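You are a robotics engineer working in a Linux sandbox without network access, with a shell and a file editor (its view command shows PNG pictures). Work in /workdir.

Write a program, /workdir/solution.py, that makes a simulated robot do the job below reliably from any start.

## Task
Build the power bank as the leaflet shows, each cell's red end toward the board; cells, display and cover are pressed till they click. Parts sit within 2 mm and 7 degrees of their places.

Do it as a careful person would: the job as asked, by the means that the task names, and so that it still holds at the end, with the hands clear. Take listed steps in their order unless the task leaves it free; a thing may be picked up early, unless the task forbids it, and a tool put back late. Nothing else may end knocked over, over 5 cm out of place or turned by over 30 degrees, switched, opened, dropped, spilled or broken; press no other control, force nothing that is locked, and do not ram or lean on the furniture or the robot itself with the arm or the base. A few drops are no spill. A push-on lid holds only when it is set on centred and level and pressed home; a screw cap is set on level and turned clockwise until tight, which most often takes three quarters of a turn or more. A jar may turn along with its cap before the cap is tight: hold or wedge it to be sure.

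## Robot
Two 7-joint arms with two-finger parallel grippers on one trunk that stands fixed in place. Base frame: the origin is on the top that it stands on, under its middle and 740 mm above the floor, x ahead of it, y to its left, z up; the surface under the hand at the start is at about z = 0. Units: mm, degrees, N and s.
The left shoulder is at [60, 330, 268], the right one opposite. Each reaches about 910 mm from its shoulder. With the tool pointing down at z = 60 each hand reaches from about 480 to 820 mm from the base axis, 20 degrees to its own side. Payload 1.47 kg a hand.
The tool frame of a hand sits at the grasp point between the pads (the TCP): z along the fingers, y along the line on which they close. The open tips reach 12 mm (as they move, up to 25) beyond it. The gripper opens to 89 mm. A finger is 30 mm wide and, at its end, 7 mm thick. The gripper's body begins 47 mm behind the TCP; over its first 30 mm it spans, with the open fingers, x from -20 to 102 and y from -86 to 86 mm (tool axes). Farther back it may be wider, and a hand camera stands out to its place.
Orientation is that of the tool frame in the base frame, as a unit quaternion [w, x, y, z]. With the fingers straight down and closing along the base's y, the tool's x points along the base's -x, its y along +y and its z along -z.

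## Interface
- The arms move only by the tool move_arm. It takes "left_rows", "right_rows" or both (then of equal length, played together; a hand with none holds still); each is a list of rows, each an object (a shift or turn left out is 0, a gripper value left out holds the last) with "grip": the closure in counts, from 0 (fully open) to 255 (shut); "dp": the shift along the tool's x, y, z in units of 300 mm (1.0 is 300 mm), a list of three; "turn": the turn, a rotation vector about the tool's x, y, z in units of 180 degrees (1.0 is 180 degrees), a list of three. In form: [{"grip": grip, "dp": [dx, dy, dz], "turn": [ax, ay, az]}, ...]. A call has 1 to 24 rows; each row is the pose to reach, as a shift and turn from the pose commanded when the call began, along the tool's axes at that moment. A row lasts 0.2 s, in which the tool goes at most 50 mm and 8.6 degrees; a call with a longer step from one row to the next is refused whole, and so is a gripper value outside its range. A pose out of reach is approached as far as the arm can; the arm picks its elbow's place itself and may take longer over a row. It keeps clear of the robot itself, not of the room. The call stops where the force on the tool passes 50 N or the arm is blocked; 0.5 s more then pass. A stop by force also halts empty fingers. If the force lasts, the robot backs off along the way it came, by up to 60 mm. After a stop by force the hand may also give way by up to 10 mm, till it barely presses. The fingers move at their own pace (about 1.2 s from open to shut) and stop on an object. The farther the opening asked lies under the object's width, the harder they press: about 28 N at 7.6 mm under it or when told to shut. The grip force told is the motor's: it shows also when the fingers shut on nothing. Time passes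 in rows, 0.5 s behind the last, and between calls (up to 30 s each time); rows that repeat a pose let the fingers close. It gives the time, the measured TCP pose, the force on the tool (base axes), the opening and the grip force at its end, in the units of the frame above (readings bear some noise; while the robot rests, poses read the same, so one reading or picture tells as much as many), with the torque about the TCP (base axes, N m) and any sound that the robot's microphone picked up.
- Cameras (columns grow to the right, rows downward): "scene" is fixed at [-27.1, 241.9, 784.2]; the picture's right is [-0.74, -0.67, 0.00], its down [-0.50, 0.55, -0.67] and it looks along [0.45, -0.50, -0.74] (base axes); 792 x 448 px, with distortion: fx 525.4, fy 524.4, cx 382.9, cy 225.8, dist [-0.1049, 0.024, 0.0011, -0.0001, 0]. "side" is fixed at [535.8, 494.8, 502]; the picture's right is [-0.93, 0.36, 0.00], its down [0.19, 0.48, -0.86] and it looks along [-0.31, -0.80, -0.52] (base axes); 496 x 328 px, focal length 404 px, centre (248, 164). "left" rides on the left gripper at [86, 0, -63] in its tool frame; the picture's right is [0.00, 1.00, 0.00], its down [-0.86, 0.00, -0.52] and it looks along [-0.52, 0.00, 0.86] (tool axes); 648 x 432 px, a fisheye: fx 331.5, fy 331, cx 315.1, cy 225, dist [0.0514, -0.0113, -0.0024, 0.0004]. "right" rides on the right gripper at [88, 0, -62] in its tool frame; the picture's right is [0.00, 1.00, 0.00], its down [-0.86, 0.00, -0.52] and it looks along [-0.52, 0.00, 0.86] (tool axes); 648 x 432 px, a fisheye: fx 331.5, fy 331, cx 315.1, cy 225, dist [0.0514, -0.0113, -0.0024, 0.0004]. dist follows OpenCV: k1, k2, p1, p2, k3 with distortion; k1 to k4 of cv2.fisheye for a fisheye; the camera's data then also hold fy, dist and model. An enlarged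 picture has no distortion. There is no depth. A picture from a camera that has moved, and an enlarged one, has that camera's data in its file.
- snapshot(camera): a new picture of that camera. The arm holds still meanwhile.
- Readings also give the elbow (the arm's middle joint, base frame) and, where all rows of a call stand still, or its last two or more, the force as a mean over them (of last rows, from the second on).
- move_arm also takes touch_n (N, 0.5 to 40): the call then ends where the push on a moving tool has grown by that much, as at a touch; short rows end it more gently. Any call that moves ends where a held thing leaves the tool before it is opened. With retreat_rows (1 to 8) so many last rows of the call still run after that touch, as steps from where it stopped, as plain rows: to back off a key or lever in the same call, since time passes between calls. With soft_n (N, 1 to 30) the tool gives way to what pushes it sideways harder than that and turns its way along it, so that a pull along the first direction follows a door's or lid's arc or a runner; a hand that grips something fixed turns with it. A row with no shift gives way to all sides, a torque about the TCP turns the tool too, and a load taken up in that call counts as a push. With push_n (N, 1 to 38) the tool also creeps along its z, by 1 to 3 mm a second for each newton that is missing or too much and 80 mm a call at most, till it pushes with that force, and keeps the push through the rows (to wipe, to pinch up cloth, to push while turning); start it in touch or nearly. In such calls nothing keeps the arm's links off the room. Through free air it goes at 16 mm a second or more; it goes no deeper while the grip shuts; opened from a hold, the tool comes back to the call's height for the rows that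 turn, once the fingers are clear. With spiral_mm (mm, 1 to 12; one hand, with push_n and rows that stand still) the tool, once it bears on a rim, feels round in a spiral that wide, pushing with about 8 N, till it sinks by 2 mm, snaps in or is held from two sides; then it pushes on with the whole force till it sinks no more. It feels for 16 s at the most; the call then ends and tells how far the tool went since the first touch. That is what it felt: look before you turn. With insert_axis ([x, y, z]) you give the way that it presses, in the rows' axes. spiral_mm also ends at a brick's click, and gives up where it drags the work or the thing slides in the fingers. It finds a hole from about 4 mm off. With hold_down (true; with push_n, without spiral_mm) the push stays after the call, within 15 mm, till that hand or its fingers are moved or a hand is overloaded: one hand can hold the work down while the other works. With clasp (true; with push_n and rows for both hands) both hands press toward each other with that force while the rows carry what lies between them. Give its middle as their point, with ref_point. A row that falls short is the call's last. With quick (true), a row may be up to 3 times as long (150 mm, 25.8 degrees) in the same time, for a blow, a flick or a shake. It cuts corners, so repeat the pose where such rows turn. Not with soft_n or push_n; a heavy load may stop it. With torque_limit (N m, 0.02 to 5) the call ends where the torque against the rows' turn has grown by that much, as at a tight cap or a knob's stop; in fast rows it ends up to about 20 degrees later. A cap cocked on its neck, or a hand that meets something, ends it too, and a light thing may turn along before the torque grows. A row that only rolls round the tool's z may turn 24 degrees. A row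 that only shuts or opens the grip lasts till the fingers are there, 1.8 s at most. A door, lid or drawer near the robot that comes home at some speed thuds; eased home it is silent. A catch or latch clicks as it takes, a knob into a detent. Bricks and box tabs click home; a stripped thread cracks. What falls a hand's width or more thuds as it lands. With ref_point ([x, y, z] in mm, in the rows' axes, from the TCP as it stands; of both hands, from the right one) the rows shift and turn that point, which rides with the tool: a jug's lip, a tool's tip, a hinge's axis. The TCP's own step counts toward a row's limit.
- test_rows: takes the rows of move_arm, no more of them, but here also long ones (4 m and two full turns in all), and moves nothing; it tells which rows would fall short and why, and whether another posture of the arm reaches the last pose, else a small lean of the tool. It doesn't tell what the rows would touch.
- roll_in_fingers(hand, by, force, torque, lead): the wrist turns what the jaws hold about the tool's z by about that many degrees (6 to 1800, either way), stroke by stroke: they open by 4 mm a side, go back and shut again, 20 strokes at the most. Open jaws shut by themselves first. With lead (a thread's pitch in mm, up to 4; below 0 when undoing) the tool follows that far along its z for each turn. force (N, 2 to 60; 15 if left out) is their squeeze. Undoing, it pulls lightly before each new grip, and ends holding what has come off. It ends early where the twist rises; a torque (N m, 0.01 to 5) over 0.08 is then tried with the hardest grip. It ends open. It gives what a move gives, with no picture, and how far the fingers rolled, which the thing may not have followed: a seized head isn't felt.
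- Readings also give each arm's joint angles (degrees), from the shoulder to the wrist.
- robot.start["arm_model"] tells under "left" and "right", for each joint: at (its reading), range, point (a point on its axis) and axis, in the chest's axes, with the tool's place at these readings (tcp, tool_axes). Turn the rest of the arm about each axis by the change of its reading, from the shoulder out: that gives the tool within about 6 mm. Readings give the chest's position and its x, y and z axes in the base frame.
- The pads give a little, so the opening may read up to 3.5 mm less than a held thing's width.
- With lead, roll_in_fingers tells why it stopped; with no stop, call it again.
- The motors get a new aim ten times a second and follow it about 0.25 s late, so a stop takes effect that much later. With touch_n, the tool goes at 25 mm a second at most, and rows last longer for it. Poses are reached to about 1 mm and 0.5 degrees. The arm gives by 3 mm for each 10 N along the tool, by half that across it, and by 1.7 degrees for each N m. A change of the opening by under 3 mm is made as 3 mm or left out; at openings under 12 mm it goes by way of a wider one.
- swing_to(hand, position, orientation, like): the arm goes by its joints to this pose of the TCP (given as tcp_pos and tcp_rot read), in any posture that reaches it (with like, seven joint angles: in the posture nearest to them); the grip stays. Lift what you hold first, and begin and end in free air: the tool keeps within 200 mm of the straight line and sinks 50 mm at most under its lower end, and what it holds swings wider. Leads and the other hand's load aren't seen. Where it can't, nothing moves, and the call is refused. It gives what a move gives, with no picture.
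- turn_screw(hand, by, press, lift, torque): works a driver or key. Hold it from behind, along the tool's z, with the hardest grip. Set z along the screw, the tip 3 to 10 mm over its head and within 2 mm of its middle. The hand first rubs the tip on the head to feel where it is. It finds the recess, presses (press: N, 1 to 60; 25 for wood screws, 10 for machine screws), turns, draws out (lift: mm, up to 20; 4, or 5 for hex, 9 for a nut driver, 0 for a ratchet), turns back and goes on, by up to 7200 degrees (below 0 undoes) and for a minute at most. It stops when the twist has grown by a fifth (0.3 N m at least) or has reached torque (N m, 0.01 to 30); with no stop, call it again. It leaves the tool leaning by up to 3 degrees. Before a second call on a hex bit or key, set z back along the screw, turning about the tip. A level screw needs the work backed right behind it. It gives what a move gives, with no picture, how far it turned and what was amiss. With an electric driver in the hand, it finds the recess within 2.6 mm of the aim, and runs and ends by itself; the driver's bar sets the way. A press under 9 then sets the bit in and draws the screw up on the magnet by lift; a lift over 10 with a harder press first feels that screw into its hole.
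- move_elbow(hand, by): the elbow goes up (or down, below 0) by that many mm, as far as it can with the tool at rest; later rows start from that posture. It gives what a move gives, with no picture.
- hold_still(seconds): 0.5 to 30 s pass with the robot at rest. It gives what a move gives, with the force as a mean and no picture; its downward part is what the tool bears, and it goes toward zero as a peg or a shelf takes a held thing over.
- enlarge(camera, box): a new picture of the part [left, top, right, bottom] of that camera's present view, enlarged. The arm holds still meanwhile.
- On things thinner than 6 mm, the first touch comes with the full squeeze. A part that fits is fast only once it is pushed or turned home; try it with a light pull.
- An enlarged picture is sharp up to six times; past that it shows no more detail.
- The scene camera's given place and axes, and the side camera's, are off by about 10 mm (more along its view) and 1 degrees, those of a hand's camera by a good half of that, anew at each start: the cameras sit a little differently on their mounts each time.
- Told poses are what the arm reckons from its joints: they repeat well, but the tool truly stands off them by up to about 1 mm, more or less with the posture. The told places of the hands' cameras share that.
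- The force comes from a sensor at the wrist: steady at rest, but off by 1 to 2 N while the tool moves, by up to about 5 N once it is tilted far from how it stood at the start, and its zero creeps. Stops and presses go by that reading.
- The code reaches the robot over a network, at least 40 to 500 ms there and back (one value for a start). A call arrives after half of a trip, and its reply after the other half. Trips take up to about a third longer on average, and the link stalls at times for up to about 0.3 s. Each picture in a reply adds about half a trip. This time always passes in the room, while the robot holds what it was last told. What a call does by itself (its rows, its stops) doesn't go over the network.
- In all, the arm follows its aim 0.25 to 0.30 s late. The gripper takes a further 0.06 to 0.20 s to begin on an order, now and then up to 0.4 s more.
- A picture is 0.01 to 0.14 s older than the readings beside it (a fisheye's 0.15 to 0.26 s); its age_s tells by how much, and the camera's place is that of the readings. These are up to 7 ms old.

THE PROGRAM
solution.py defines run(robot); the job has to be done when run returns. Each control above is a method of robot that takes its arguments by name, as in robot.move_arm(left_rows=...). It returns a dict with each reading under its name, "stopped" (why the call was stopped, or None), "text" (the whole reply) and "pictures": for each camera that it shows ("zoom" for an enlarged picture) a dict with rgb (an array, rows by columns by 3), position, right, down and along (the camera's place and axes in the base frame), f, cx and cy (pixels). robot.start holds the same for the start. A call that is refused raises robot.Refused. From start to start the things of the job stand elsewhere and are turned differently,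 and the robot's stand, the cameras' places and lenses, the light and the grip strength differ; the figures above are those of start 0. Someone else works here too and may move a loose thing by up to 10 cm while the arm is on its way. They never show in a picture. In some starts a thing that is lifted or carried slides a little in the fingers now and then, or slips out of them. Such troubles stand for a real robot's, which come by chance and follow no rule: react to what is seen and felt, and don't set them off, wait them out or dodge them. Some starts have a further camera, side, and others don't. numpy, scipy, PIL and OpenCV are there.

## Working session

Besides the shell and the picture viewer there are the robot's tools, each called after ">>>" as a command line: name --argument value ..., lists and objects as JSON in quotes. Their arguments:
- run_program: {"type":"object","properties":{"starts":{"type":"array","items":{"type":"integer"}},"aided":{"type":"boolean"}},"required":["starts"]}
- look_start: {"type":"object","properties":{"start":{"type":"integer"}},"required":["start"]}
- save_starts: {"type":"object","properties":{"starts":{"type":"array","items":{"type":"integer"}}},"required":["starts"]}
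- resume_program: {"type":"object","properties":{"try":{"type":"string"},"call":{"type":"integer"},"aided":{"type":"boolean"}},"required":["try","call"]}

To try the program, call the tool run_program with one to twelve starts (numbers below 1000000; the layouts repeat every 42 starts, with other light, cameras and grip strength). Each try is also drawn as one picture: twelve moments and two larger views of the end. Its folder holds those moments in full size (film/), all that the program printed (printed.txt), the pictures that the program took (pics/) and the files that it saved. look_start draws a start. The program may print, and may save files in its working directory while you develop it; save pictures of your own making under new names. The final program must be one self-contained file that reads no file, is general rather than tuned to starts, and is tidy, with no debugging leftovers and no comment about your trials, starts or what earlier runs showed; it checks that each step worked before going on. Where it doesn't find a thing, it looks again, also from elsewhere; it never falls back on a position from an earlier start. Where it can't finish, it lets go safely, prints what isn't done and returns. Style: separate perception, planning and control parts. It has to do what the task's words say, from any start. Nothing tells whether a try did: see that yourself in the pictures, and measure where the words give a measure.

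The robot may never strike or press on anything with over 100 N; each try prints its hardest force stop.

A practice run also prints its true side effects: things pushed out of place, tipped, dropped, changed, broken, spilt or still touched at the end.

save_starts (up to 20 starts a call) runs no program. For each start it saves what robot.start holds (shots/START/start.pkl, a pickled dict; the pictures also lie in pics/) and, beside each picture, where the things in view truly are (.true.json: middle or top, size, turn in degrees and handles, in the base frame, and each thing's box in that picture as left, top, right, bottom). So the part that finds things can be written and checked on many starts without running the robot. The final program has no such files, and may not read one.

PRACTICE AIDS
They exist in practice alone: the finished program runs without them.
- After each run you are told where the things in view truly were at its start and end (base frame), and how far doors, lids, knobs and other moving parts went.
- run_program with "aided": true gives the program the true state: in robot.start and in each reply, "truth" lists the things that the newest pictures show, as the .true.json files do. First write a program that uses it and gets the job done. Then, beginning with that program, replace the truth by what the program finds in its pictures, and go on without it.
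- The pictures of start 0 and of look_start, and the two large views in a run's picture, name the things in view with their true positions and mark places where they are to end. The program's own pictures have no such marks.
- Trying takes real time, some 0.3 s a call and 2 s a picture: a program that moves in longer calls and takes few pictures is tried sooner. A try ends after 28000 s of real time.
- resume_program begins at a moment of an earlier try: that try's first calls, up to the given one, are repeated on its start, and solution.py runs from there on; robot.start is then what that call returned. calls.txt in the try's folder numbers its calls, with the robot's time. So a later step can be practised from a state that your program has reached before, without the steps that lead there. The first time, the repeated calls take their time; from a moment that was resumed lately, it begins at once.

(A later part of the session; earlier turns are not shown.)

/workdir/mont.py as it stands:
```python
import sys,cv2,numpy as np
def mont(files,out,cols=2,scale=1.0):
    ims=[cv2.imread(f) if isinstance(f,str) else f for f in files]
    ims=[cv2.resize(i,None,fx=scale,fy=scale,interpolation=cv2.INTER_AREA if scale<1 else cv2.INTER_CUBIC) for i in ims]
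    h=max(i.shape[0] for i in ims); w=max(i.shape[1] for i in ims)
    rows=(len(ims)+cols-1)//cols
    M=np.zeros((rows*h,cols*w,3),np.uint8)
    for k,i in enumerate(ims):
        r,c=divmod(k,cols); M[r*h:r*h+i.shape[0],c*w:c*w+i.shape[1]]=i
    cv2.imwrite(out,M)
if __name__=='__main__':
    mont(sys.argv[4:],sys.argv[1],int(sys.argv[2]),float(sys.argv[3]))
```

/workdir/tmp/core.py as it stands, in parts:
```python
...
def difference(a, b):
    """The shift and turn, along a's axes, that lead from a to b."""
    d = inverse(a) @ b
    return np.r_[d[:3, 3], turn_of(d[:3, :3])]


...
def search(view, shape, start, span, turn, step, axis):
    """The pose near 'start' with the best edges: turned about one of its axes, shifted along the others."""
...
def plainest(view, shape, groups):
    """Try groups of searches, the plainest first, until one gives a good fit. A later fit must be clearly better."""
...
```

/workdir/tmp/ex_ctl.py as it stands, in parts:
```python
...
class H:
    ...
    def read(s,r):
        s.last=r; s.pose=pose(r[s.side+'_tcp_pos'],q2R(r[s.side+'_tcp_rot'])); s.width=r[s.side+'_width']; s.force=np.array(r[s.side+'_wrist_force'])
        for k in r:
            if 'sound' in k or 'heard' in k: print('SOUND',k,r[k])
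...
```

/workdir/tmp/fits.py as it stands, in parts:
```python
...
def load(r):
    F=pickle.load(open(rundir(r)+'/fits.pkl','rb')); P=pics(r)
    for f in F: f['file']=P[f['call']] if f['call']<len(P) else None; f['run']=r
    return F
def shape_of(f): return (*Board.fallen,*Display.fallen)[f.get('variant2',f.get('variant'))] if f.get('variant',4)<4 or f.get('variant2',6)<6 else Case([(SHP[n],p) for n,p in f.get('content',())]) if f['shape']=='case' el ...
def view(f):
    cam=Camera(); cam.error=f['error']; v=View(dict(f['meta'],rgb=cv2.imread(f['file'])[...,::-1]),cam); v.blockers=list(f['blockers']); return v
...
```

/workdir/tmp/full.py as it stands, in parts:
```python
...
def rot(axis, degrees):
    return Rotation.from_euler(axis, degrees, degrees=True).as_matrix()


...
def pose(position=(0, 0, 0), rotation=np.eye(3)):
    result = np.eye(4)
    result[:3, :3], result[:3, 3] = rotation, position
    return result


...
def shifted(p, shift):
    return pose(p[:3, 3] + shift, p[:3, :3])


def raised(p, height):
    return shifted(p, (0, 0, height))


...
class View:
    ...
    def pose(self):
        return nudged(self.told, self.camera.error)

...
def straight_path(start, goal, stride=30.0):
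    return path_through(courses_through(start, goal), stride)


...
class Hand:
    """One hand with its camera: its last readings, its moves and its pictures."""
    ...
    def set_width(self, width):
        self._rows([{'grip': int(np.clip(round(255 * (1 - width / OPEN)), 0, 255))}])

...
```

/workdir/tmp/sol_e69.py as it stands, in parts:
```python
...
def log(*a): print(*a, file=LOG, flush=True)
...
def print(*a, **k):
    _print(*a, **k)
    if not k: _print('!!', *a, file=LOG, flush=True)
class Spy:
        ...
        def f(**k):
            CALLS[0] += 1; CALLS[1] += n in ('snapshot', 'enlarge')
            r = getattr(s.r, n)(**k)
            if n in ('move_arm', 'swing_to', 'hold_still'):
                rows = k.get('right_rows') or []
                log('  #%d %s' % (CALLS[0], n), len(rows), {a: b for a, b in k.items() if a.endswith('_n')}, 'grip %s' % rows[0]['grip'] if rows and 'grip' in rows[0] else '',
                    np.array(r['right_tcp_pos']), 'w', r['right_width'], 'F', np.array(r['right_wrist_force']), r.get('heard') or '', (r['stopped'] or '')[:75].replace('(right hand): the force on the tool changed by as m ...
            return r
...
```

View /workdir/tmp/a.png

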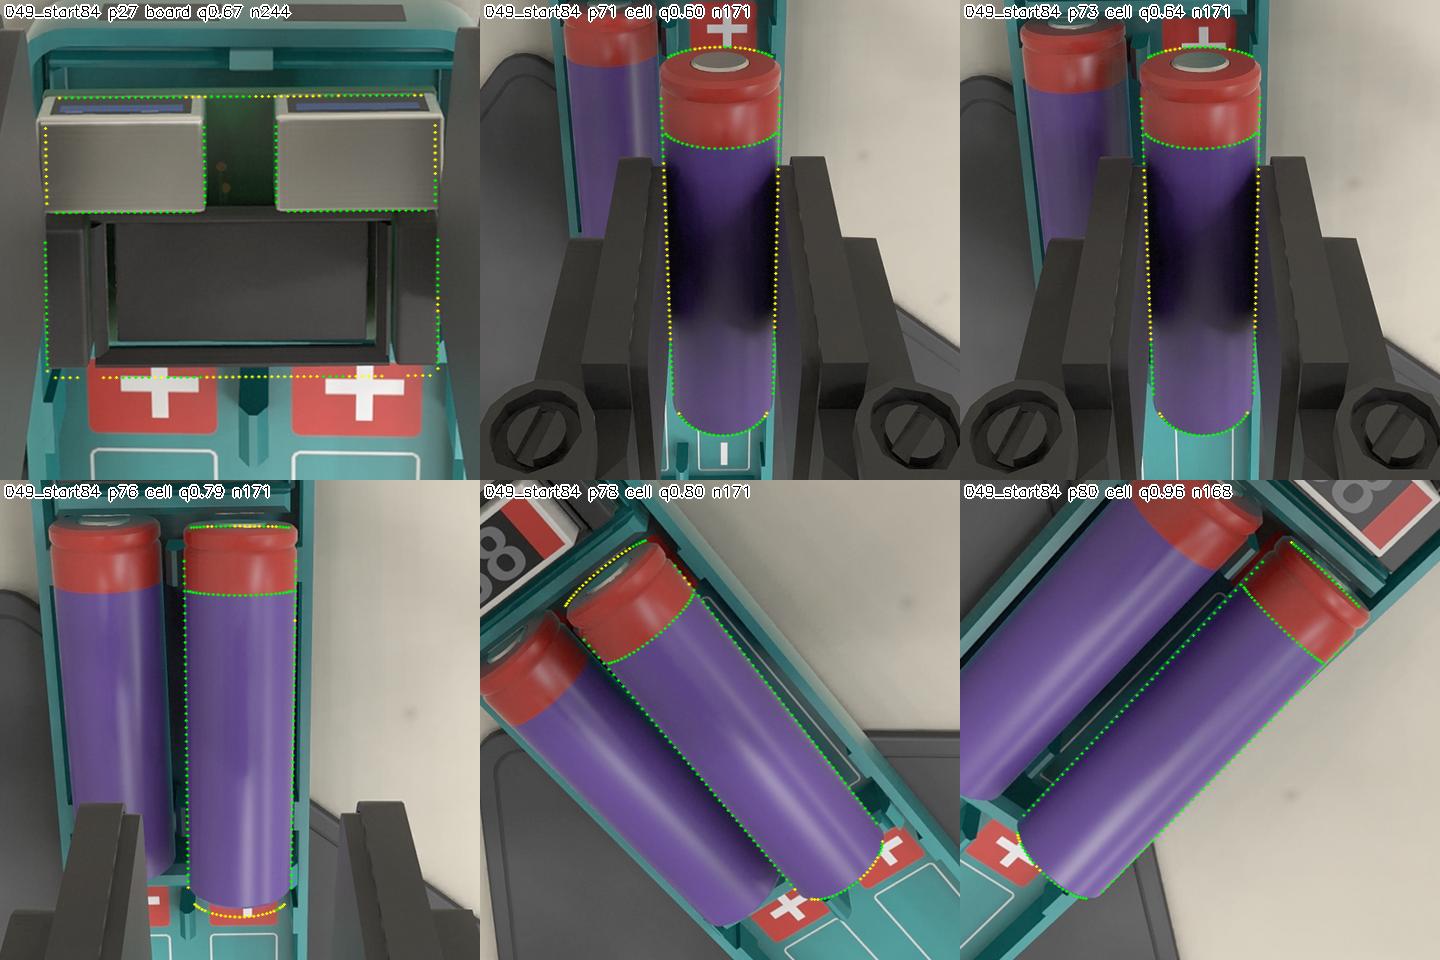

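```bash
cd /workdir && sed -n 375,467p src/b_parts.py
```

```text
               patch('purple', (8, 27), (-5, 5), 4), patch('!purple', (-12, 28), (-14, 14), 0, (5, 2)))

    def gap(self, points):
        return np.maximum(np.abs(points[..., 0]) - 32.5, np.hypot(points[..., 1], points[..., 2]) - self.RADIUS)

    def solids(self):
        return [((-31.4, -y, -z), (31.4, y, z)) for y, z in ((8.55, 2.5), (6.3, 6.3), (2.5, 8.55))]

    def has_colours(self, sample, eye):
        """The end toward -x is the red one."""
        arc = np.arctan2(eye[2], eye[1]) + np.radians((-35, -15, 15, 35))
        ends = [sample([(sign * x, 9 * np.cos(angle), 9 * np.sin(angle)) for x in (24.5, 26.5) for angle in arc])
                @ (1, 0, -1) for sign in (-1, 1)]
        return min(map(len, ends)) < 2 or np.median(ends[0]) > np.median(ends[1])

    def edges(self, eye):
        bearing = np.arctan2(eye[2], eye[1])
        half = np.arccos(min(1.0, self.RADIUS / max(np.hypot(eye[1], eye[2]), 1e-6)))
        arc = bearing + np.radians(np.linspace(-65, 65, 25))
        pieces = [ring(-22.0, 9.1, arc, 1, 0, RED_NOT_PURPLE)]
        for sign, rim, pole, colour in ((-1, (-31.6, 8.85), (-32.05, 4.5), RED),
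                                        (1, (32.2, 8.55), (32.5, 6.45), MAGENTA)):
            out = np.array([0, np.cos(bearing + sign * half), np.sin(bearing + sign * half)])
            pieces.append(line(9.05 * out + (-27, 0, 0), 9.05 * out + (31, 0, 0), out, MAGENTA, 1.2))
            if sign * eye[0] > 34:
                pieces.append(ring(*rim, arc + np.pi, 0, 1, MAGENTA))
            else:
                pieces.append(ring(*rim, arc, sign, 0, MAGENTA))
            if sign * eye[0] > 32 + 0.5 * np.hypot(eye[1], eye[2]):
                pieces.append(ring(*pole, np.radians(np.arange(0, 360, 10)), 0, -1, colour))
        return Edges.join(pieces)


class Cover(Shape):
    name, low, high = 'cover', (-88.8, -23.5, 0), (88.8, 23.5, 13)
    holds, proud = (Hold(0, 47, (3.5, 4.5), (0, 15, -15, 30, -30, 50, -50, 68, -68), (0, 5, -5)),), 1.3
    play, presses, vagueness = (1.8, 1.8, 3.0, 4, 2, 1.5), (24, 32, 40), 4
    patches = (patch('dark', (-70, -64), (-4, 4), 13, (2, 2)), patch('dark', (-73.5, -60), (-11.5, 11.5), 13, (3, 4)),
               patch('light', (-82, -52), (-13, 13), 13, (2, 4)), patch('light', (-74, -60), (-19, 19), 13, (3, 2)),
               patch('light', (-45, 80), (-16, 16), 13, (8, 3)))

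    def edges(self, eye):
        return Edges.join([rectangle((-76.85, -56.85), (-14.95, 14.95), 13, DARK, 0.7, 3)]
                          + [silhouette((-88.8, 88.8), (-23.45, 23.45), (-0.2, 11.65), PALE, eye, gap, 7.5, sides)
                             for gap, sides in ((2, 'yY'), (0.8, 'xX'))])


class Leaflet(Shape):
    """It leans on a stand; its x runs along its foot, its y away from the reader."""
    name, low, high = 'leaflet', (-210, -96.5, 0), (210, 96.5, 265)
    FOOT, UP, OUT = np.array([0, -96.5, 0]), unit((0, 150, 265)), unit((0, -265, 150))
    SHEET = pose(FOOT, np.c_[(1, 0, 0), UP, OUT])
    level, yaws = 0.0, (-112, -68)

    def __init__(self):
        drawn = (patch('purple', (-164, -132), (60, 77), 0), patch('teal', (-150, -124), (36, 45), 0),
                 patch('!vivid', (-160, -120), (96, 106), 0), patch('dark', (-85, -83), (73, 78), 0, (1, 2)),
                 patch('dark', (17, 19), (81, 86), 0, (1, 2)), patch('dark', (117, 118), (65, 72), 0, (1, 2)),
                 patch('teal', (-40, -6), (156, 182), 0), patch('teal', (68, 96), (155, 178), 0),
                 patch('purple', (140, 172), (194, 212), 0))
        self.patches = tuple((tint, apply(self.SHEET, points)) for tint, points in drawn)

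    def gap(self, points):
        beside = np.abs(points[..., 0]) - self.high[0]
        before = np.maximum(super().gap(points * (0, 1, 1)), (points - self.FOOT) @ self.OUT)
        return np.where((beside > 0) & (before > 0), np.hypot(beside, before), np.maximum(beside, before))


@dataclass(eq=False)
class Thing:
    shape: Shape
    pose: np.ndarray

    def gap(self, points):
        return self.shape.gap(apply(inverse(self.pose), points))

    def outline(self):
        return apply(self.pose, self.shape.outline())

    @property
    def middle(self):
        return apply(self.pose, self.shape.middle)

    @property
    def top(self):
        return float(self.outline()[:, 2].max())


CASE, BOARD, DISPLAY, CELL, COVER, LEAFLET = Case(), Board(), Display(), Cell(), Cover(), Leaflet()

# The leaflet's steps: each part with its seat in the case.
STEPS = ((BOARD, Case.BOARD_SEAT), (DISPLAY, Case.BOARD_SEAT @ Board.DISPLAY_SEAT),
         *((CELL, Case.cell_seat(bay, lane)) for bay in (0, 1) for lane in (0, 1)), (COVER, Case.COVER_SEAT))
```

```bash
cd /workdir && cat > tmp/rest_stats.py <<'E'
import glob,re,numpy as np
np.set_printoptions(precision=1,suppress=True,linewidth=200)
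ok=[];
for r in sorted(glob.glob('runs/03[0-9]*')+glob.glob('runs/04[0169]*')):
    try: L=open(r+'/log.txt').read().split('\n')
    except: continue
    for i,l in enumerate(L):
        if l.startswith('rests_on cell'):
            d=np.array(re.search(r'\[(.*)\]',l).group(1).split(),float); good=l.endswith('True')
            if good and L[i+1].startswith('> press_home'):
                seg=[]
                for m in L[i+2:]:
                    if m.startswith('< press_home') or m.startswith('!!'): break
                    seg.append(m)
                n=sum('touch_n' in s for s in seg); res=m.startswith('<')
                ok.append((d,n,res))
                if n!=1 or not res or abs(d[4])>2.2 or d[2]>9 or abs(d[0])>1.5: print(r[5:],d,'presses',n,'click' if res else m)
            elif not good and L[i+1].startswith('!!'):
                nxt=[m for m in L[i+2:] if m.startswith('rests_on cell')][:1]
                print('   askew',r[5:],d,'then',nxt[0][14:] if nxt else '')
D=np.array([d for d,n,res in ok if res]); print(len(D),'mean',D.mean(0),'sd',D.std(0)); print(np.percentile(D,[1,5,95,99],axis=0))
E
python3 tmp/rest_stats.py; sed -n 360,375p src/b_parts.py
```

```text
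030_start10 [ 1.1 -0.1  9.  -0.   2.8  0. ] presses 1 click
030_start11 [-1.7 -0.3  7.4 -0.   0.   0.2] presses 1 click
030_start12 [-1.6 -0.1  9.3 -0.   0.7 -0. ] presses 1 click
030_start18 [ 1.6  0.2  8.7 -0.   0.1 -0.2] presses 1 click
030_start2 [-1.6  0.1  9.3 -0.  -0.1 -0.4] presses 1 click
030_start3 [ 1.6 -0.1  8.7 -0.   0.  -0.1] presses 1 click
030_start3 [ 1.8  0.   8.5 -0.1 -0.1  1.5] presses 1 click
033_start0 [ 1.3 -0.   9.1 -0.  -0.1  0.2] presses 2 click
033_start0 [ 2.7 -0.3  7.3 -0.1 -0.3  0. ] presses 1 click
033_start14 [-1.7  0.1  9.5  0.   3.1 -0.9] presses 1 click
033_start14 [-1.8 -0.2  7.5  0.1 -0.1  0. ] presses 1 click
034_start23 [ 1.7 -0.2  8.9 -0.  -0.1 -0.1] presses 1 click
035_start0 [ 2.8 -0.5  6.9  0.   0.   0.4] presses 1 click
   askew 035_start0 [ 3.8  0.6  9.2 -0.1 11.  -1.2] then [ 3.8  0.2  9.9 -0.1 10.7 -0.9] False
035_start0 [ 0.8 -0.   9.3 -0.   0.   1.1] presses 1 click
035_start20 [-2.4 -0.5  9.  -0.  -0.  -0.2] presses 1 click
035_start20 [ 2.2 -0.2 10.5 -0.   0.   0.3] presses 1 click
035_start27 [ 1.3  0.   8.5  0.   3.3 -0.9] presses 1 click
036_start0 [-2.3  1.5 10.2 -0.   0.1 -0.4] presses 1 click
036_start0 [ 2.6 -0.1  7.2  0.   0.   0. ] presses 1 click
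036_start0 [2.  0.2 9.4 0.  2.7 0.2] presses 1 click
036_start16 [-1.4  0.5  9.8 -0.  -4.2 -1. ] presses 1 click
036_start17 [ 0.8  0.1  7.4 -0.   3.4 -0.9] presses 1 click
036_start25 [1.6 0.3 8.6 0.  2.7 0.1] presses 1 click
036_start29 [ 2.  -0.   9.8 -0.   1.6 -0.3] presses 1 click
036_start6 [-3.1  0.4  9.  -0.   1.8  1.3] presses 1 click
037_start45 [ 1.4  0.3  8.3 -0.   4.  -0.6] presses 1 click
037_start47 [ 0.1  0.   6.2  0.3 -3.8  4.6] presses 2 click
038_start46 [ 1.7 -0.2  8.9  0.  -0.   1.5] presses 1 click
038_start52 [-2.9 -0.5  9.9  0.  -0.   0.5] presses 1 click
039_start46 [ 1.7 -0.1  8.8 -0.  -0.   0.1] presses 1 click
039_start47 [ 1.9 -0.1  9.   0.   1.6  0.1] presses 1 click
039_start49 [-1.7 -0.   7.5  0.   0.   0.3] presses 1 click
039_start49 [1.1 0.2 9.1 0.  0.  0.2] presses 1 click
039_start51 [-1.3 -0.4  8.  -0.  -4.2  0.9] presses 1 click
039_start54 [-1.7  0.4  7.9  0.   0.   0.1] presses 1 click
039_start55 [-1.6  0.2  7.9  0.   0.   0.4] presses 1 click
039_start55 [ 1.4  0.1  8.4  0.   3.  -1.6] presses 1 click
   askew 041_start57 [ 0.3  0.   7.7 -0.1 10.2  0.7] then [ 1.  -0.4  8.2 -0.1 10.4  0.7] False
   askew 041_start58 [-4.6  0.2 12.8 -0.  -0.  -0.2] then [-4.5  0.  11.9  0.  -1.3 -0. ] False
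041_start58 [-2.5 -0.1 10.   0.  -6.9  0.6] presses 1 click
041_start58 [-2.  -0.   9.8 -0.   1.9  0.7] presses 1 click
041_start60 [-2.3 -0.1  8.3  0.  -0.   0.2] presses 1 click
041_start60 [-1.6 -0.1  9.3 -0.   1.8 -0.5] presses 1 click
041_start61 [-1.9 -0.1  8.3  0.  -2.5  0.2] presses 1 click
041_start62 [-1.1 -0.1  7.9  0.  -3.   0.5] presses 1 click
046_start66 [-2.4  0.1  8.  -0.   0.  -0.2] presses 1 click
046_start68 [-2.   0.1  9.6 -0.  -0.  -0.7] presses 1 click
   askew 046_start69 [ 0.6 -0.2  8.3 -0.  -8.5  1.3] then [ 0.7 -0.6  7.8 -0.  -7.8  0.8] False
046_start69 [ 1.8  0.1  8.2  0.  -0.   0.3] presses 1 click
046_start70 [-1.6  0.   8.   0.   0.  -0. ] presses 1 click
046_start71 [-2.6  0.3 10.5 -0.   1.9 -0.1] presses 1 click
046_start72 [-3.4  0.3 10.8  0.  -0.   0.4] presses 1 click
046_start72 [-2.  -0.3  7.8 -0.  -4.3  0.8] presses 1 click
049_start43 [-3.  -0.1  9.1 -0.   1.7 -0.2] presses 1 click
   askew 049_start73 [ 0.1 -0.   6.1 -0.1 -9.6 -0.8] then [-1.4  0.5  8.6  0.1 -7.6 -1.3] False
   askew 049_start84 [-2.3 -0.1 12.  -0.  -0.  -1. ] then [-1.4  0.7  9.7  0.  -2.5 -1.5] True
049_start84 [-1.4  0.7  9.7  0.  -2.5 -1.5] presses 3 !! cell: the cell did not click
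049_start84 [-0.2 -0.1  4.9 -0.7 -6.4 -0.2] presses 3 !! cell: the cell did not click
049_start87 [ 1.3  0.3  8.5  0.   2.8 -1.6] presses 1 click
049_start89 [ 1.6 -0.1  8.9  0.   0.  -0.3] presses 1 click
   askew 049_start89 [ 1.4 -0.1  7.8  0.  10.3 -0.2] then [ 1.4 -0.2  8.6  0.   9.7 -0.2] False
049_start89 [-1.6 -0.6  9.  -0.   1.7  0.3] presses 1 click
231 mean [-0.   0.   7.9 -0.   0.1  0. ] sd [1.1 0.3 0.8 0.  1.1 0.5]
[[-3.  -0.5  6.3 -0.1 -4.2 -1.1]
 [-2.  -0.4  6.9  0.  -1.1 -0.6]
 [ 1.6  0.5  9.4  0.   1.9  0.7]
 [ 2.5  0.6 10.4  0.1  3.2  1.4]]
        """The mark is red, and the rest of the face is grey."""
        mark, rest = (sample(grid((-3, 3), ys, 8, (3, 4))) for ys in ((8.3, 9.5), (-9, 4)))
        grey = np.ptp(rest, axis=1) < 0.25 * rest.max(axis=1) + 10
        return reddish(mark).sum() >= 0.6 * len(mark) and grey.sum() >= 0.7 * len(rest)


class Cell(Shape):
    name, low, high = 'cell', (-32.5, -9.2, -9.2), (32.5, 9.2, 9.2)
    RADIUS = 9.2
    holds = (Hold(0, 18.4, (-4.5, -3.0), (0, 8, -8, 16, -16, 23, -23), (0, 8, -8, 15, -15), pitch=50),
             Hold(90, 65, (-4.5,), (0, 5, -5, 9, -9, 12, -12, 14, -14), skews=(0, 12, -12), pitch=50, cost=18),
             Hold(0, 18.4, (-4.5,), (0, 12, -12, 22, -22), skews=(15, -15, 30, -30, 42, -42), pitch=50))
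    rolls, proud, drop, level = (0, 8, -8, 15, -15), 7.3, 7.0, 10.5
    spread, play, presses = (6, 6, 4, 0.01, 4, 10), (3.5, 3.5, 3.6, 180, 7, 6), (15, 23, 32)
    patches = (patch('red', (-29, -25), (-4, 4), 5, (2, 3)), patch('purple', (-17, 0), (-5, 5), 4),
               patch('purple', (8, 27), (-5, 5), 4), patch('!purple', (-12, 28), (-14, 14), 0, (5, 2)))
```

```bash
cd /workdir && sed -n 325,336p runs/049_start84/calls.txt | cut -c1-120; cat > tmp/t_drag.py <<'E'


def run(robot):
    np.set_printoptions(precision=1, suppress=True)
    hand = Hand(robot, 'right')
    def show(t): print(t, hand.pose[:3, 3], 'F', hand.force, 'clicks', hand.clicks, (hand.stopped or '')[:30])
    way = rot('z', 34.1)[:, 0]
    print(hand.pose[:3, 2])
    hand.run(straight_path(hand.pose, shifted(hand.pose, 20 * way), 8)); show('over')
    hand.run(straight_path(hand.pose, raised(hand.pose, -20), 1.5), touch_n=4.0); show('touch')
    hand.run(straight_path(hand.pose, raised(shifted(hand.pose, -9 * way), -9), 1.5), touch_n=20.0); show('diag')
    hand.run(straight_path(hand.pose, raised(hand.pose, 25), 8)); show('up')
    hand.set_width(88)
E
cat tmp/full.py tmp/t_drag.py > solution.py
```

```text
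325 505.2 s move_arm
326 506.6 s move_arm
327 507.7 s move_arm
328 510.1 s move_arm
329 511.1 s move_arm
330 513.7 s move_arm
331 514.8 s move_arm
332 517.7 s move_arm
333 518.8 s move_arm
334 520.9 s move_arm
335 524.0 s move_arm
336 525.1 s hold_still
```

>>> resume_program --try "049_start84" --call 333

```text
start 84: the program ran to its end; ended at 529 s after 6 calls; force stops 0; side effects: none; picture: runs/050_start84/film.png
truly, at the start (base frame, mm): power bank case middle [273.0, -187.0, 10.0], turned 33.0 degrees; charger board middle [332.0, 69.0, 14.0], turned -74.0 degrees; purple cell middle [475.0, -428.0, 9.0], turned -163.0 degrees; purple cell middle [198.0, -352.0, 9.0], turned 13.0 degrees; purple cell middle [362.0, -451.0, 9.0], turned -157.0 degrees; purple cell middle [506.0, -304.0, 9.0], turned -94.0 degrees; charge display middle [404.0, 89.0, 14.0], turned -74.0 degrees; power bank cover middle [407.0, -145.0, 10.0], turned -95.0 degrees; power bank leaflet middle [631.0, -164.0, 133.0], turned -89.0 degrees; black work mat middle [358.0, -141.0, 2.0], turned -95.0 degrees; small parts mat middle [365.0, 78.0, 5.0], turned -74.0 degrees; cell mat middle [399.0, -323.0, 4.0], turned -90.0 degrees; scrap tray middle [399.0, 213.0, 11.0], turned -90.0 degrees
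truly, at the end (base frame, mm): power bank case middle [276.0, -186.0, 10.0], turned 34.0 degrees; charger board middle [216.0, -226.0, 12.0], turned 34.0 degrees; purple cell middle [475.0, -428.0, 9.0], turned -163.0 degrees; purple cell middle [264.0, -207.0, 14.0], turned 34.0 degrees; purple cell middle [362.0, -451.0, 9.0], turned -157.0 degrees; purple cell middle [252.0, -189.0, 13.0], turned 33.0 degrees; charge display middle [220.0, -224.0, 17.0], turned 34.0 degrees; power bank cover middle [408.0, -144.0, 10.0], turned -95.0 degrees; black work mat middle [358.0, -140.0, 2.0], turned -95.0 degrees; cell mat middle [402.0, -323.0, 4.0], turned -90.0 degrees; small parts mat middle [365.0, 78.0, 5.0], turned -74.0 degrees; power bank leaflet middle [631.0, -164.0, 133.0], turned -89.0 degrees; phone cover middle [369.0, 398.0, 29.0], turned -90.0 degrees; green parts mat middle [389.0, 590.0, 5.0], turned -90.0 degrees; orange phone leaflet middle [633.0, 398.0, 133.0], turned -90.0 degrees; scrap tray middle [399.0, 213.0, 11.0], turned -90.0 degrees
[-0.1 -0.1 -1. ]
over [ 256.7 -185.1   66.5] F [-0.1  0.3 -0.3] clicks 0 
touch [ 256.5 -184.9   55.8] F [0.  0.2 0.5] clicks 0 stopped in row 10 (right hand)
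diag [ 250.  -188.8   48.3] F [0.4 1.8 4.1] clicks 1 
up [ 249.4 -189.6   71.9] F [ 0.2  0.2 -0.4] clicks 1
```

```bash
cd /workdir && ls -t tmp/*.py | head -12; cat ed.py; for r in 041_start57 046_start69 049_start73 049_start89; do echo $r; grep -n -B6 -A16 "cell: the cell lies askew" runs/$r/log.txt | grep "#\|rests_on\|refit case" | tail -8 | cut -c1-130; done
```

```text
tmp/t_drag.py
tmp/rest_stats.py
tmp/cal1.py
tmp/full.py
tmp/core.py
tmp/sol_e69.py
tmp/dev_t.py
tmp/dev_b.py
tmp/mc_shove.py
tmp/e69.py
tmp/mc_cross2.py
tmp/mc_cross.py
import glob
def sub(old,new,files=None):
    """replace a unique piece of text in whichever source file has it"""
    hits=[(f,open(f).read()) for f in (files or sorted(glob.glob('/workdir/src/*.py'))+['/workdir/dev.py'])]
    hits=[(f,s) for f,s in hits if old in s]
    assert len(hits)==1 and hits[0][1].count(old)==1,('no unique match',[(f,s.count(old)) for f,s in hits],old[:80])
    f,s=hits[0]; open(f,'w').write(s.replace(old,new))
def block(begin,end,new):
    """replace from 'begin' up to (not including) 'end' (None: to the end of the file)"""
    hits=[(f,open(f).read()) for f in sorted(glob.glob('/workdir/src/*.py'))]
    hits=[(f,s) for f,s in hits if begin in s]
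    assert len(hits)==1 and hits[0][1].count(begin)==1,('no unique match',begin)
    f,s=hits[0]; a=s.index(begin); b=len(s) if end is None else s.index(end,a+1); open(f,'w').write(s[:a]+new+s[b:])
041_start57
287-  #165 move_arm 1 {} grip 0 [382.5 -99.9  92.5] w 88.4 F [-0.1 -0.2 -1. ]    
288-  #166 move_arm 7 {}  [ 370.8 -127.5  109.3] w 88.4 F [-0.4  0.   0.1]    
289-  #167 hold_still 0 {}  [ 370.8 -128.3  109.3] w 88.4 F [-0.4 -0.5 -0.1]    
290-  fit p50 refit case span 3 q 0.96 n 629 (362.0 -136.7 3.8 | 0.1 0.1 -90.0) d [-0.1 -0.2  0.4  0.   0.1 -0. ]
294-rests_on cell [ 1.  -0.4  8.2 -0.1 10.4  0.7] False
298-  #170 move_arm 1 {} grip 171 [ 370.8 -128.3  109.2] w 29.6 F [-0.1 -0.4  0.1]    
299-  #171 move_arm 3 {}  [372.7 -97.9 106. ] w 29.6 F [-0.5 -0.2  0.2]    
300-  #172 hold_still 0 {}  [372.7 -98.1 106.2] w 29.6 F [-0.5  0.   0. ]    
046_start69
279-  #177 move_arm 1 {} grip 0 [ 368.3 -106.5   92.1] w 88.8 F [-0.1  0.4  1. ]    
280-  #178 move_arm 3 {}  [ 355.5 -127.1  110. ] w 88.8 F [0.  0.4 0.5]    
281-  #179 hold_still 0 {}  [ 355.6 -126.9  110. ] w 88.8 F [0.  0.5 0.5]    
282-  fit p50 refit case span 3 q 0.95 n 642 (346.8 -134.5 3.8 | -0.2 0.2 -92.4) d [ 0.1 -0.2  0.1  0.   0.1  0. ]
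286-rests_on cell [ 0.7 -0.6  7.8 -0.  -7.8  0.8] False
290-  #182 move_arm 1 {} grip 171 [ 355.6 -126.9  109.9] w 28.8 F [0.2 0.4 0.5]    
291-  #183 move_arm 3 {}  [ 377.8 -116.4   97.1] w 28.8 F [-0.2  0.7  1.1]    
292-  #184 hold_still 0 {}  [ 377.8 -116.4   97.1] w 28.8 F [-0.3  0.8  0.9]    
049_start73
441-  fit p63 refit case span 3 q 0.91 n 401 (255.1 -118.6 3.2 | 2.4 0.2 148.1) d [ 0.3 -0.2 -0.6  0.3 -0.2  0.1]
444-rests_on cell [ 0.1 -0.   6.1 -0.1 -9.6 -0.8] False
447-  #240 move_arm 1 {} grip 0 [180.5 -91.3  83.9] w 88.8 F [ 0.  -0.4  0.3]    
448-  #241 move_arm 3 {}  [ 216.8 -109.6  110.4] w 88.8 F [-0.3 -0.2  0.2]    
449-  #242 hold_still 0 {}  [ 216.6 -109.3  110.2] w 88.8 F [-0.2 -0.3  0.1]    
450-  fit p65 refit case span 3 q 0.83 n 598 (255.2 -118.6 2.8 | 2.0 0.1 148.2) d [-0.  -0.  -0.5 -0.1 -0.2  0.1]
451-  fit p65 refit case span 3 q 0.84 n 600 (255.2 -118.5 2.6 | 0.8 0.1 148.1) d [-0.  -0.2 -0.7 -1.3 -0.2  0.1]
455-rests_on cell [-1.4  0.5  8.6  0.1 -7.6 -1.3] False
049_start89
356-  #206 move_arm 2 {}  [ 492.7 -228.5  109.5] w 88.7 F [-0.2  0.  -0.1]    
357-  #207 hold_still 0 {}  [ 492.9 -228.3  109.8] w 88.7 F [-0.3  0.1  0.1]    
358-  fit p60 refit case span 3 q 0.94 n 658 (437.0 -196.9 3.8 | 0.2 -0.1 -19.6) d [-0.2  0.2  0.2 -0.  -0.1 -0. ]
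359-  fit p60 refit case span 3 q 0.94 n 658 (437.1 -197.0 3.9 | 0.0 -0.2 -19.6) d [-0.1  0.2  0.3 -0.2 -0.1 -0. ]
363-rests_on cell [ 1.4 -0.2  8.6  0.   9.7 -0.2] False
367-  #210 move_arm 1 {} grip 171 [ 492.9 -228.3  109.7] w 28.8 F [0.  0.1 0.2]    
368-  #211 move_arm 10 {}  [ 492.7 -228.9  105.3] w 28.8 F [-0.1 -0.1  0.3]   [ -4   8  16 129  -1  46 -35] 
369-  #212 move_arm 10 {}  [ 493.7 -229.4  100.8] w 28.8 F [0. 0. 0.]   [ -10   11   22  126    0   50 -107] 
```

```bash
cd /workdir && cat > tmp/held1.py <<'E'
import sys; sys.path.insert(0,'tmp')
from fits import *
out=[]
for r in sorted(glob.glob('runs/039*')+glob.glob('runs/04[169]*')):
    try: F=load(r)
    except Exception: continue
    calls=sorted({f['call'] for f in F if f['who']=='refit_held'})
    for c in calls:
        fs=[f for f in F if f['call']==c]; f=fs[0]
        if f['shape'] not in ('board','display','cell') or f['file'] is None: continue
        sh=shape_of(f); v=view(f); g=f['guess']; sp=np.array(f['spread'],float); axis=1 if sp[0]==3 else 0
        if axis!=1: continue
        best=None
        for x in fs:
            if best is None or (x['q']>best['q']+0.05 and x['n']>best['n']/2): best=x
        s2=sp.copy(); s2[3:5]=np.minimum(s2[3:5],0.1)
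        t=plainest(v,sh,[[(g,0,0,s2),(g,2,1.5,s2)]])
        out.append(dict(run=r,call=c,shape=f['shape'],q=best['q'],n=best['n'],d=difference(g,best['pose']),qt=t.quality,nt=t.count,dt=difference(g,t.pose),second=c-2 in calls or c-1 in calls))
pickle.dump(out,open('tmp/held1.pkl','wb'))
for s in ('board','display','cell'):
  for second in (False,True):
    O=[o for o in out if o['shape']==s and o['second']==second]
    D=np.array([o['d'] for o in O]); T=np.array([o['dt'] for o in O]); dq=np.array([o['q']-o['qt'] for o in O])
    print(s,second,len(O),'free med|d|',np.median(np.abs(D),0),'p90',np.percentile(np.abs(D),90,axis=0)); print('    tight med',np.median(np.abs(T),0),'p90',np.percentile(np.abs(T),90,axis=0),'dq',np.percentile(dq,[10,50,90]))
for o in out:
    if abs(o['d'][4])>2.5: print(o['run'][5:],o['call'],o['shape'],'q %.2f %.2f'%(o['q'],o['qt']),o['n'],o['nt'],o['d'].round(1),o['dt'][:3].round(1))
E
OMP_NUM_THREADS=1 timeout 550 python3 tmp/held1.py
```

```text
board False 34 free med|d| [0.72 0.36 0.45 0.3  0.32 0.18] p90 [1.18 0.68 1.52 1.23 1.05 0.47]
    tight med [0.63 0.28 0.34 0.03 0.06 0.26] p90 [1.19 0.66 1.51 0.1  0.15 0.74] dq [-0.01  0.    0.09]
board True 33 free med|d| [0.21 0.15 0.16 0.06 0.09 0.06] p90 [0.42 0.31 0.36 0.69 0.74 0.35]
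    tight med [0.18 0.15 0.18 0.01 0.02 0.06] p90 [0.45 0.32 0.36 0.03 0.04 0.18] dq [-0.  0.  0.]
display False 30 free med|d| [0.46 0.3  0.35 0.48 0.22 0.12] p90 [0.99 0.72 1.04 1.44 0.72 0.36]
    tight med [0.52 0.25 0.4  0.02 0.03 0.32] p90 [1.02 0.67 0.95 0.05 0.1  0.98] dq [-0.  0.  0.]
display True 30 free med|d| [0.14 0.18 0.15 0.05 0.09 0.06] p90 [0.44 0.42 0.38 0.18 0.38 0.16]
    tight med [0.15 0.18 0.15 0.   0.02 0.07] p90 [0.43 0.37 0.38 0.01 0.05 0.16] dq [0. 0. 0.]
cell False 132 free med|d| [0.5  0.28 0.36 0.   0.35 0.13] p90 [1.31 0.65 1.05 0.   1.19 0.32]
    tight med [0.46 0.28 0.38 0.   0.13 0.12] p90 [1.41 0.66 1.   0.   0.26 0.34] dq [-0.    0.    0.06]
cell True 123 free med|d| [0.14 0.14 0.15 0.   0.06 0.04] p90 [0.37 0.35 0.34 0.   0.15 0.1 ]
    tight med [0.13 0.14 0.15 0.   0.03 0.04] p90 [0.35 0.35 0.34 0.   0.07 0.11] dq [0. 0. 0.]
039_start53 59 board q 0.93 0.79 236 236 [-1.8  0.2 -1.5  0.8  4.1 -0.3] [-0.7  0.2 -0.7]
046_start71 35 board q 0.57 0.52 236 236 [ 0.5 -0.   0.3 -1.1  2.7  0. ] [0.6 0.  0.4]
046_start72 58 cell q 0.79 0.29 207 207 [ 0.2 -0.5  0.1 -0.   6.7 -0.3] [-7.6  0.2  3.7]
049_start73 59 cell q 0.74 0.46 171 171 [ 0.4 -0.2 -0.3  0.  -3.3 -0.2] [ 0.9 -0.  -2.8]
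049_start73 69 cell q 0.62 0.51 207 207 [ 0.2 -0.4 -2.6 -0.   2.8 -0.3] [ 2.8 -0.4 -0.3]
049_start84 25 board q 0.89 0.79 290 290 [ 0.2 -0.1 -0.7  2.1  2.7 -0. ] [ 0.7 -0.2 -1.1]
049_start84 27 board q 0.67 0.61 244 290 [  1.9  -0.2  -2.8  -1.7 -10.9   0.7] [-1.   0.1 -0.4]
049_start84 54 cell q 0.68 0.37 207 207 [ 0.3 -0.5 -0.8  0.  -3.4 -0.2] [-0.3 -0.7  0.2]
```

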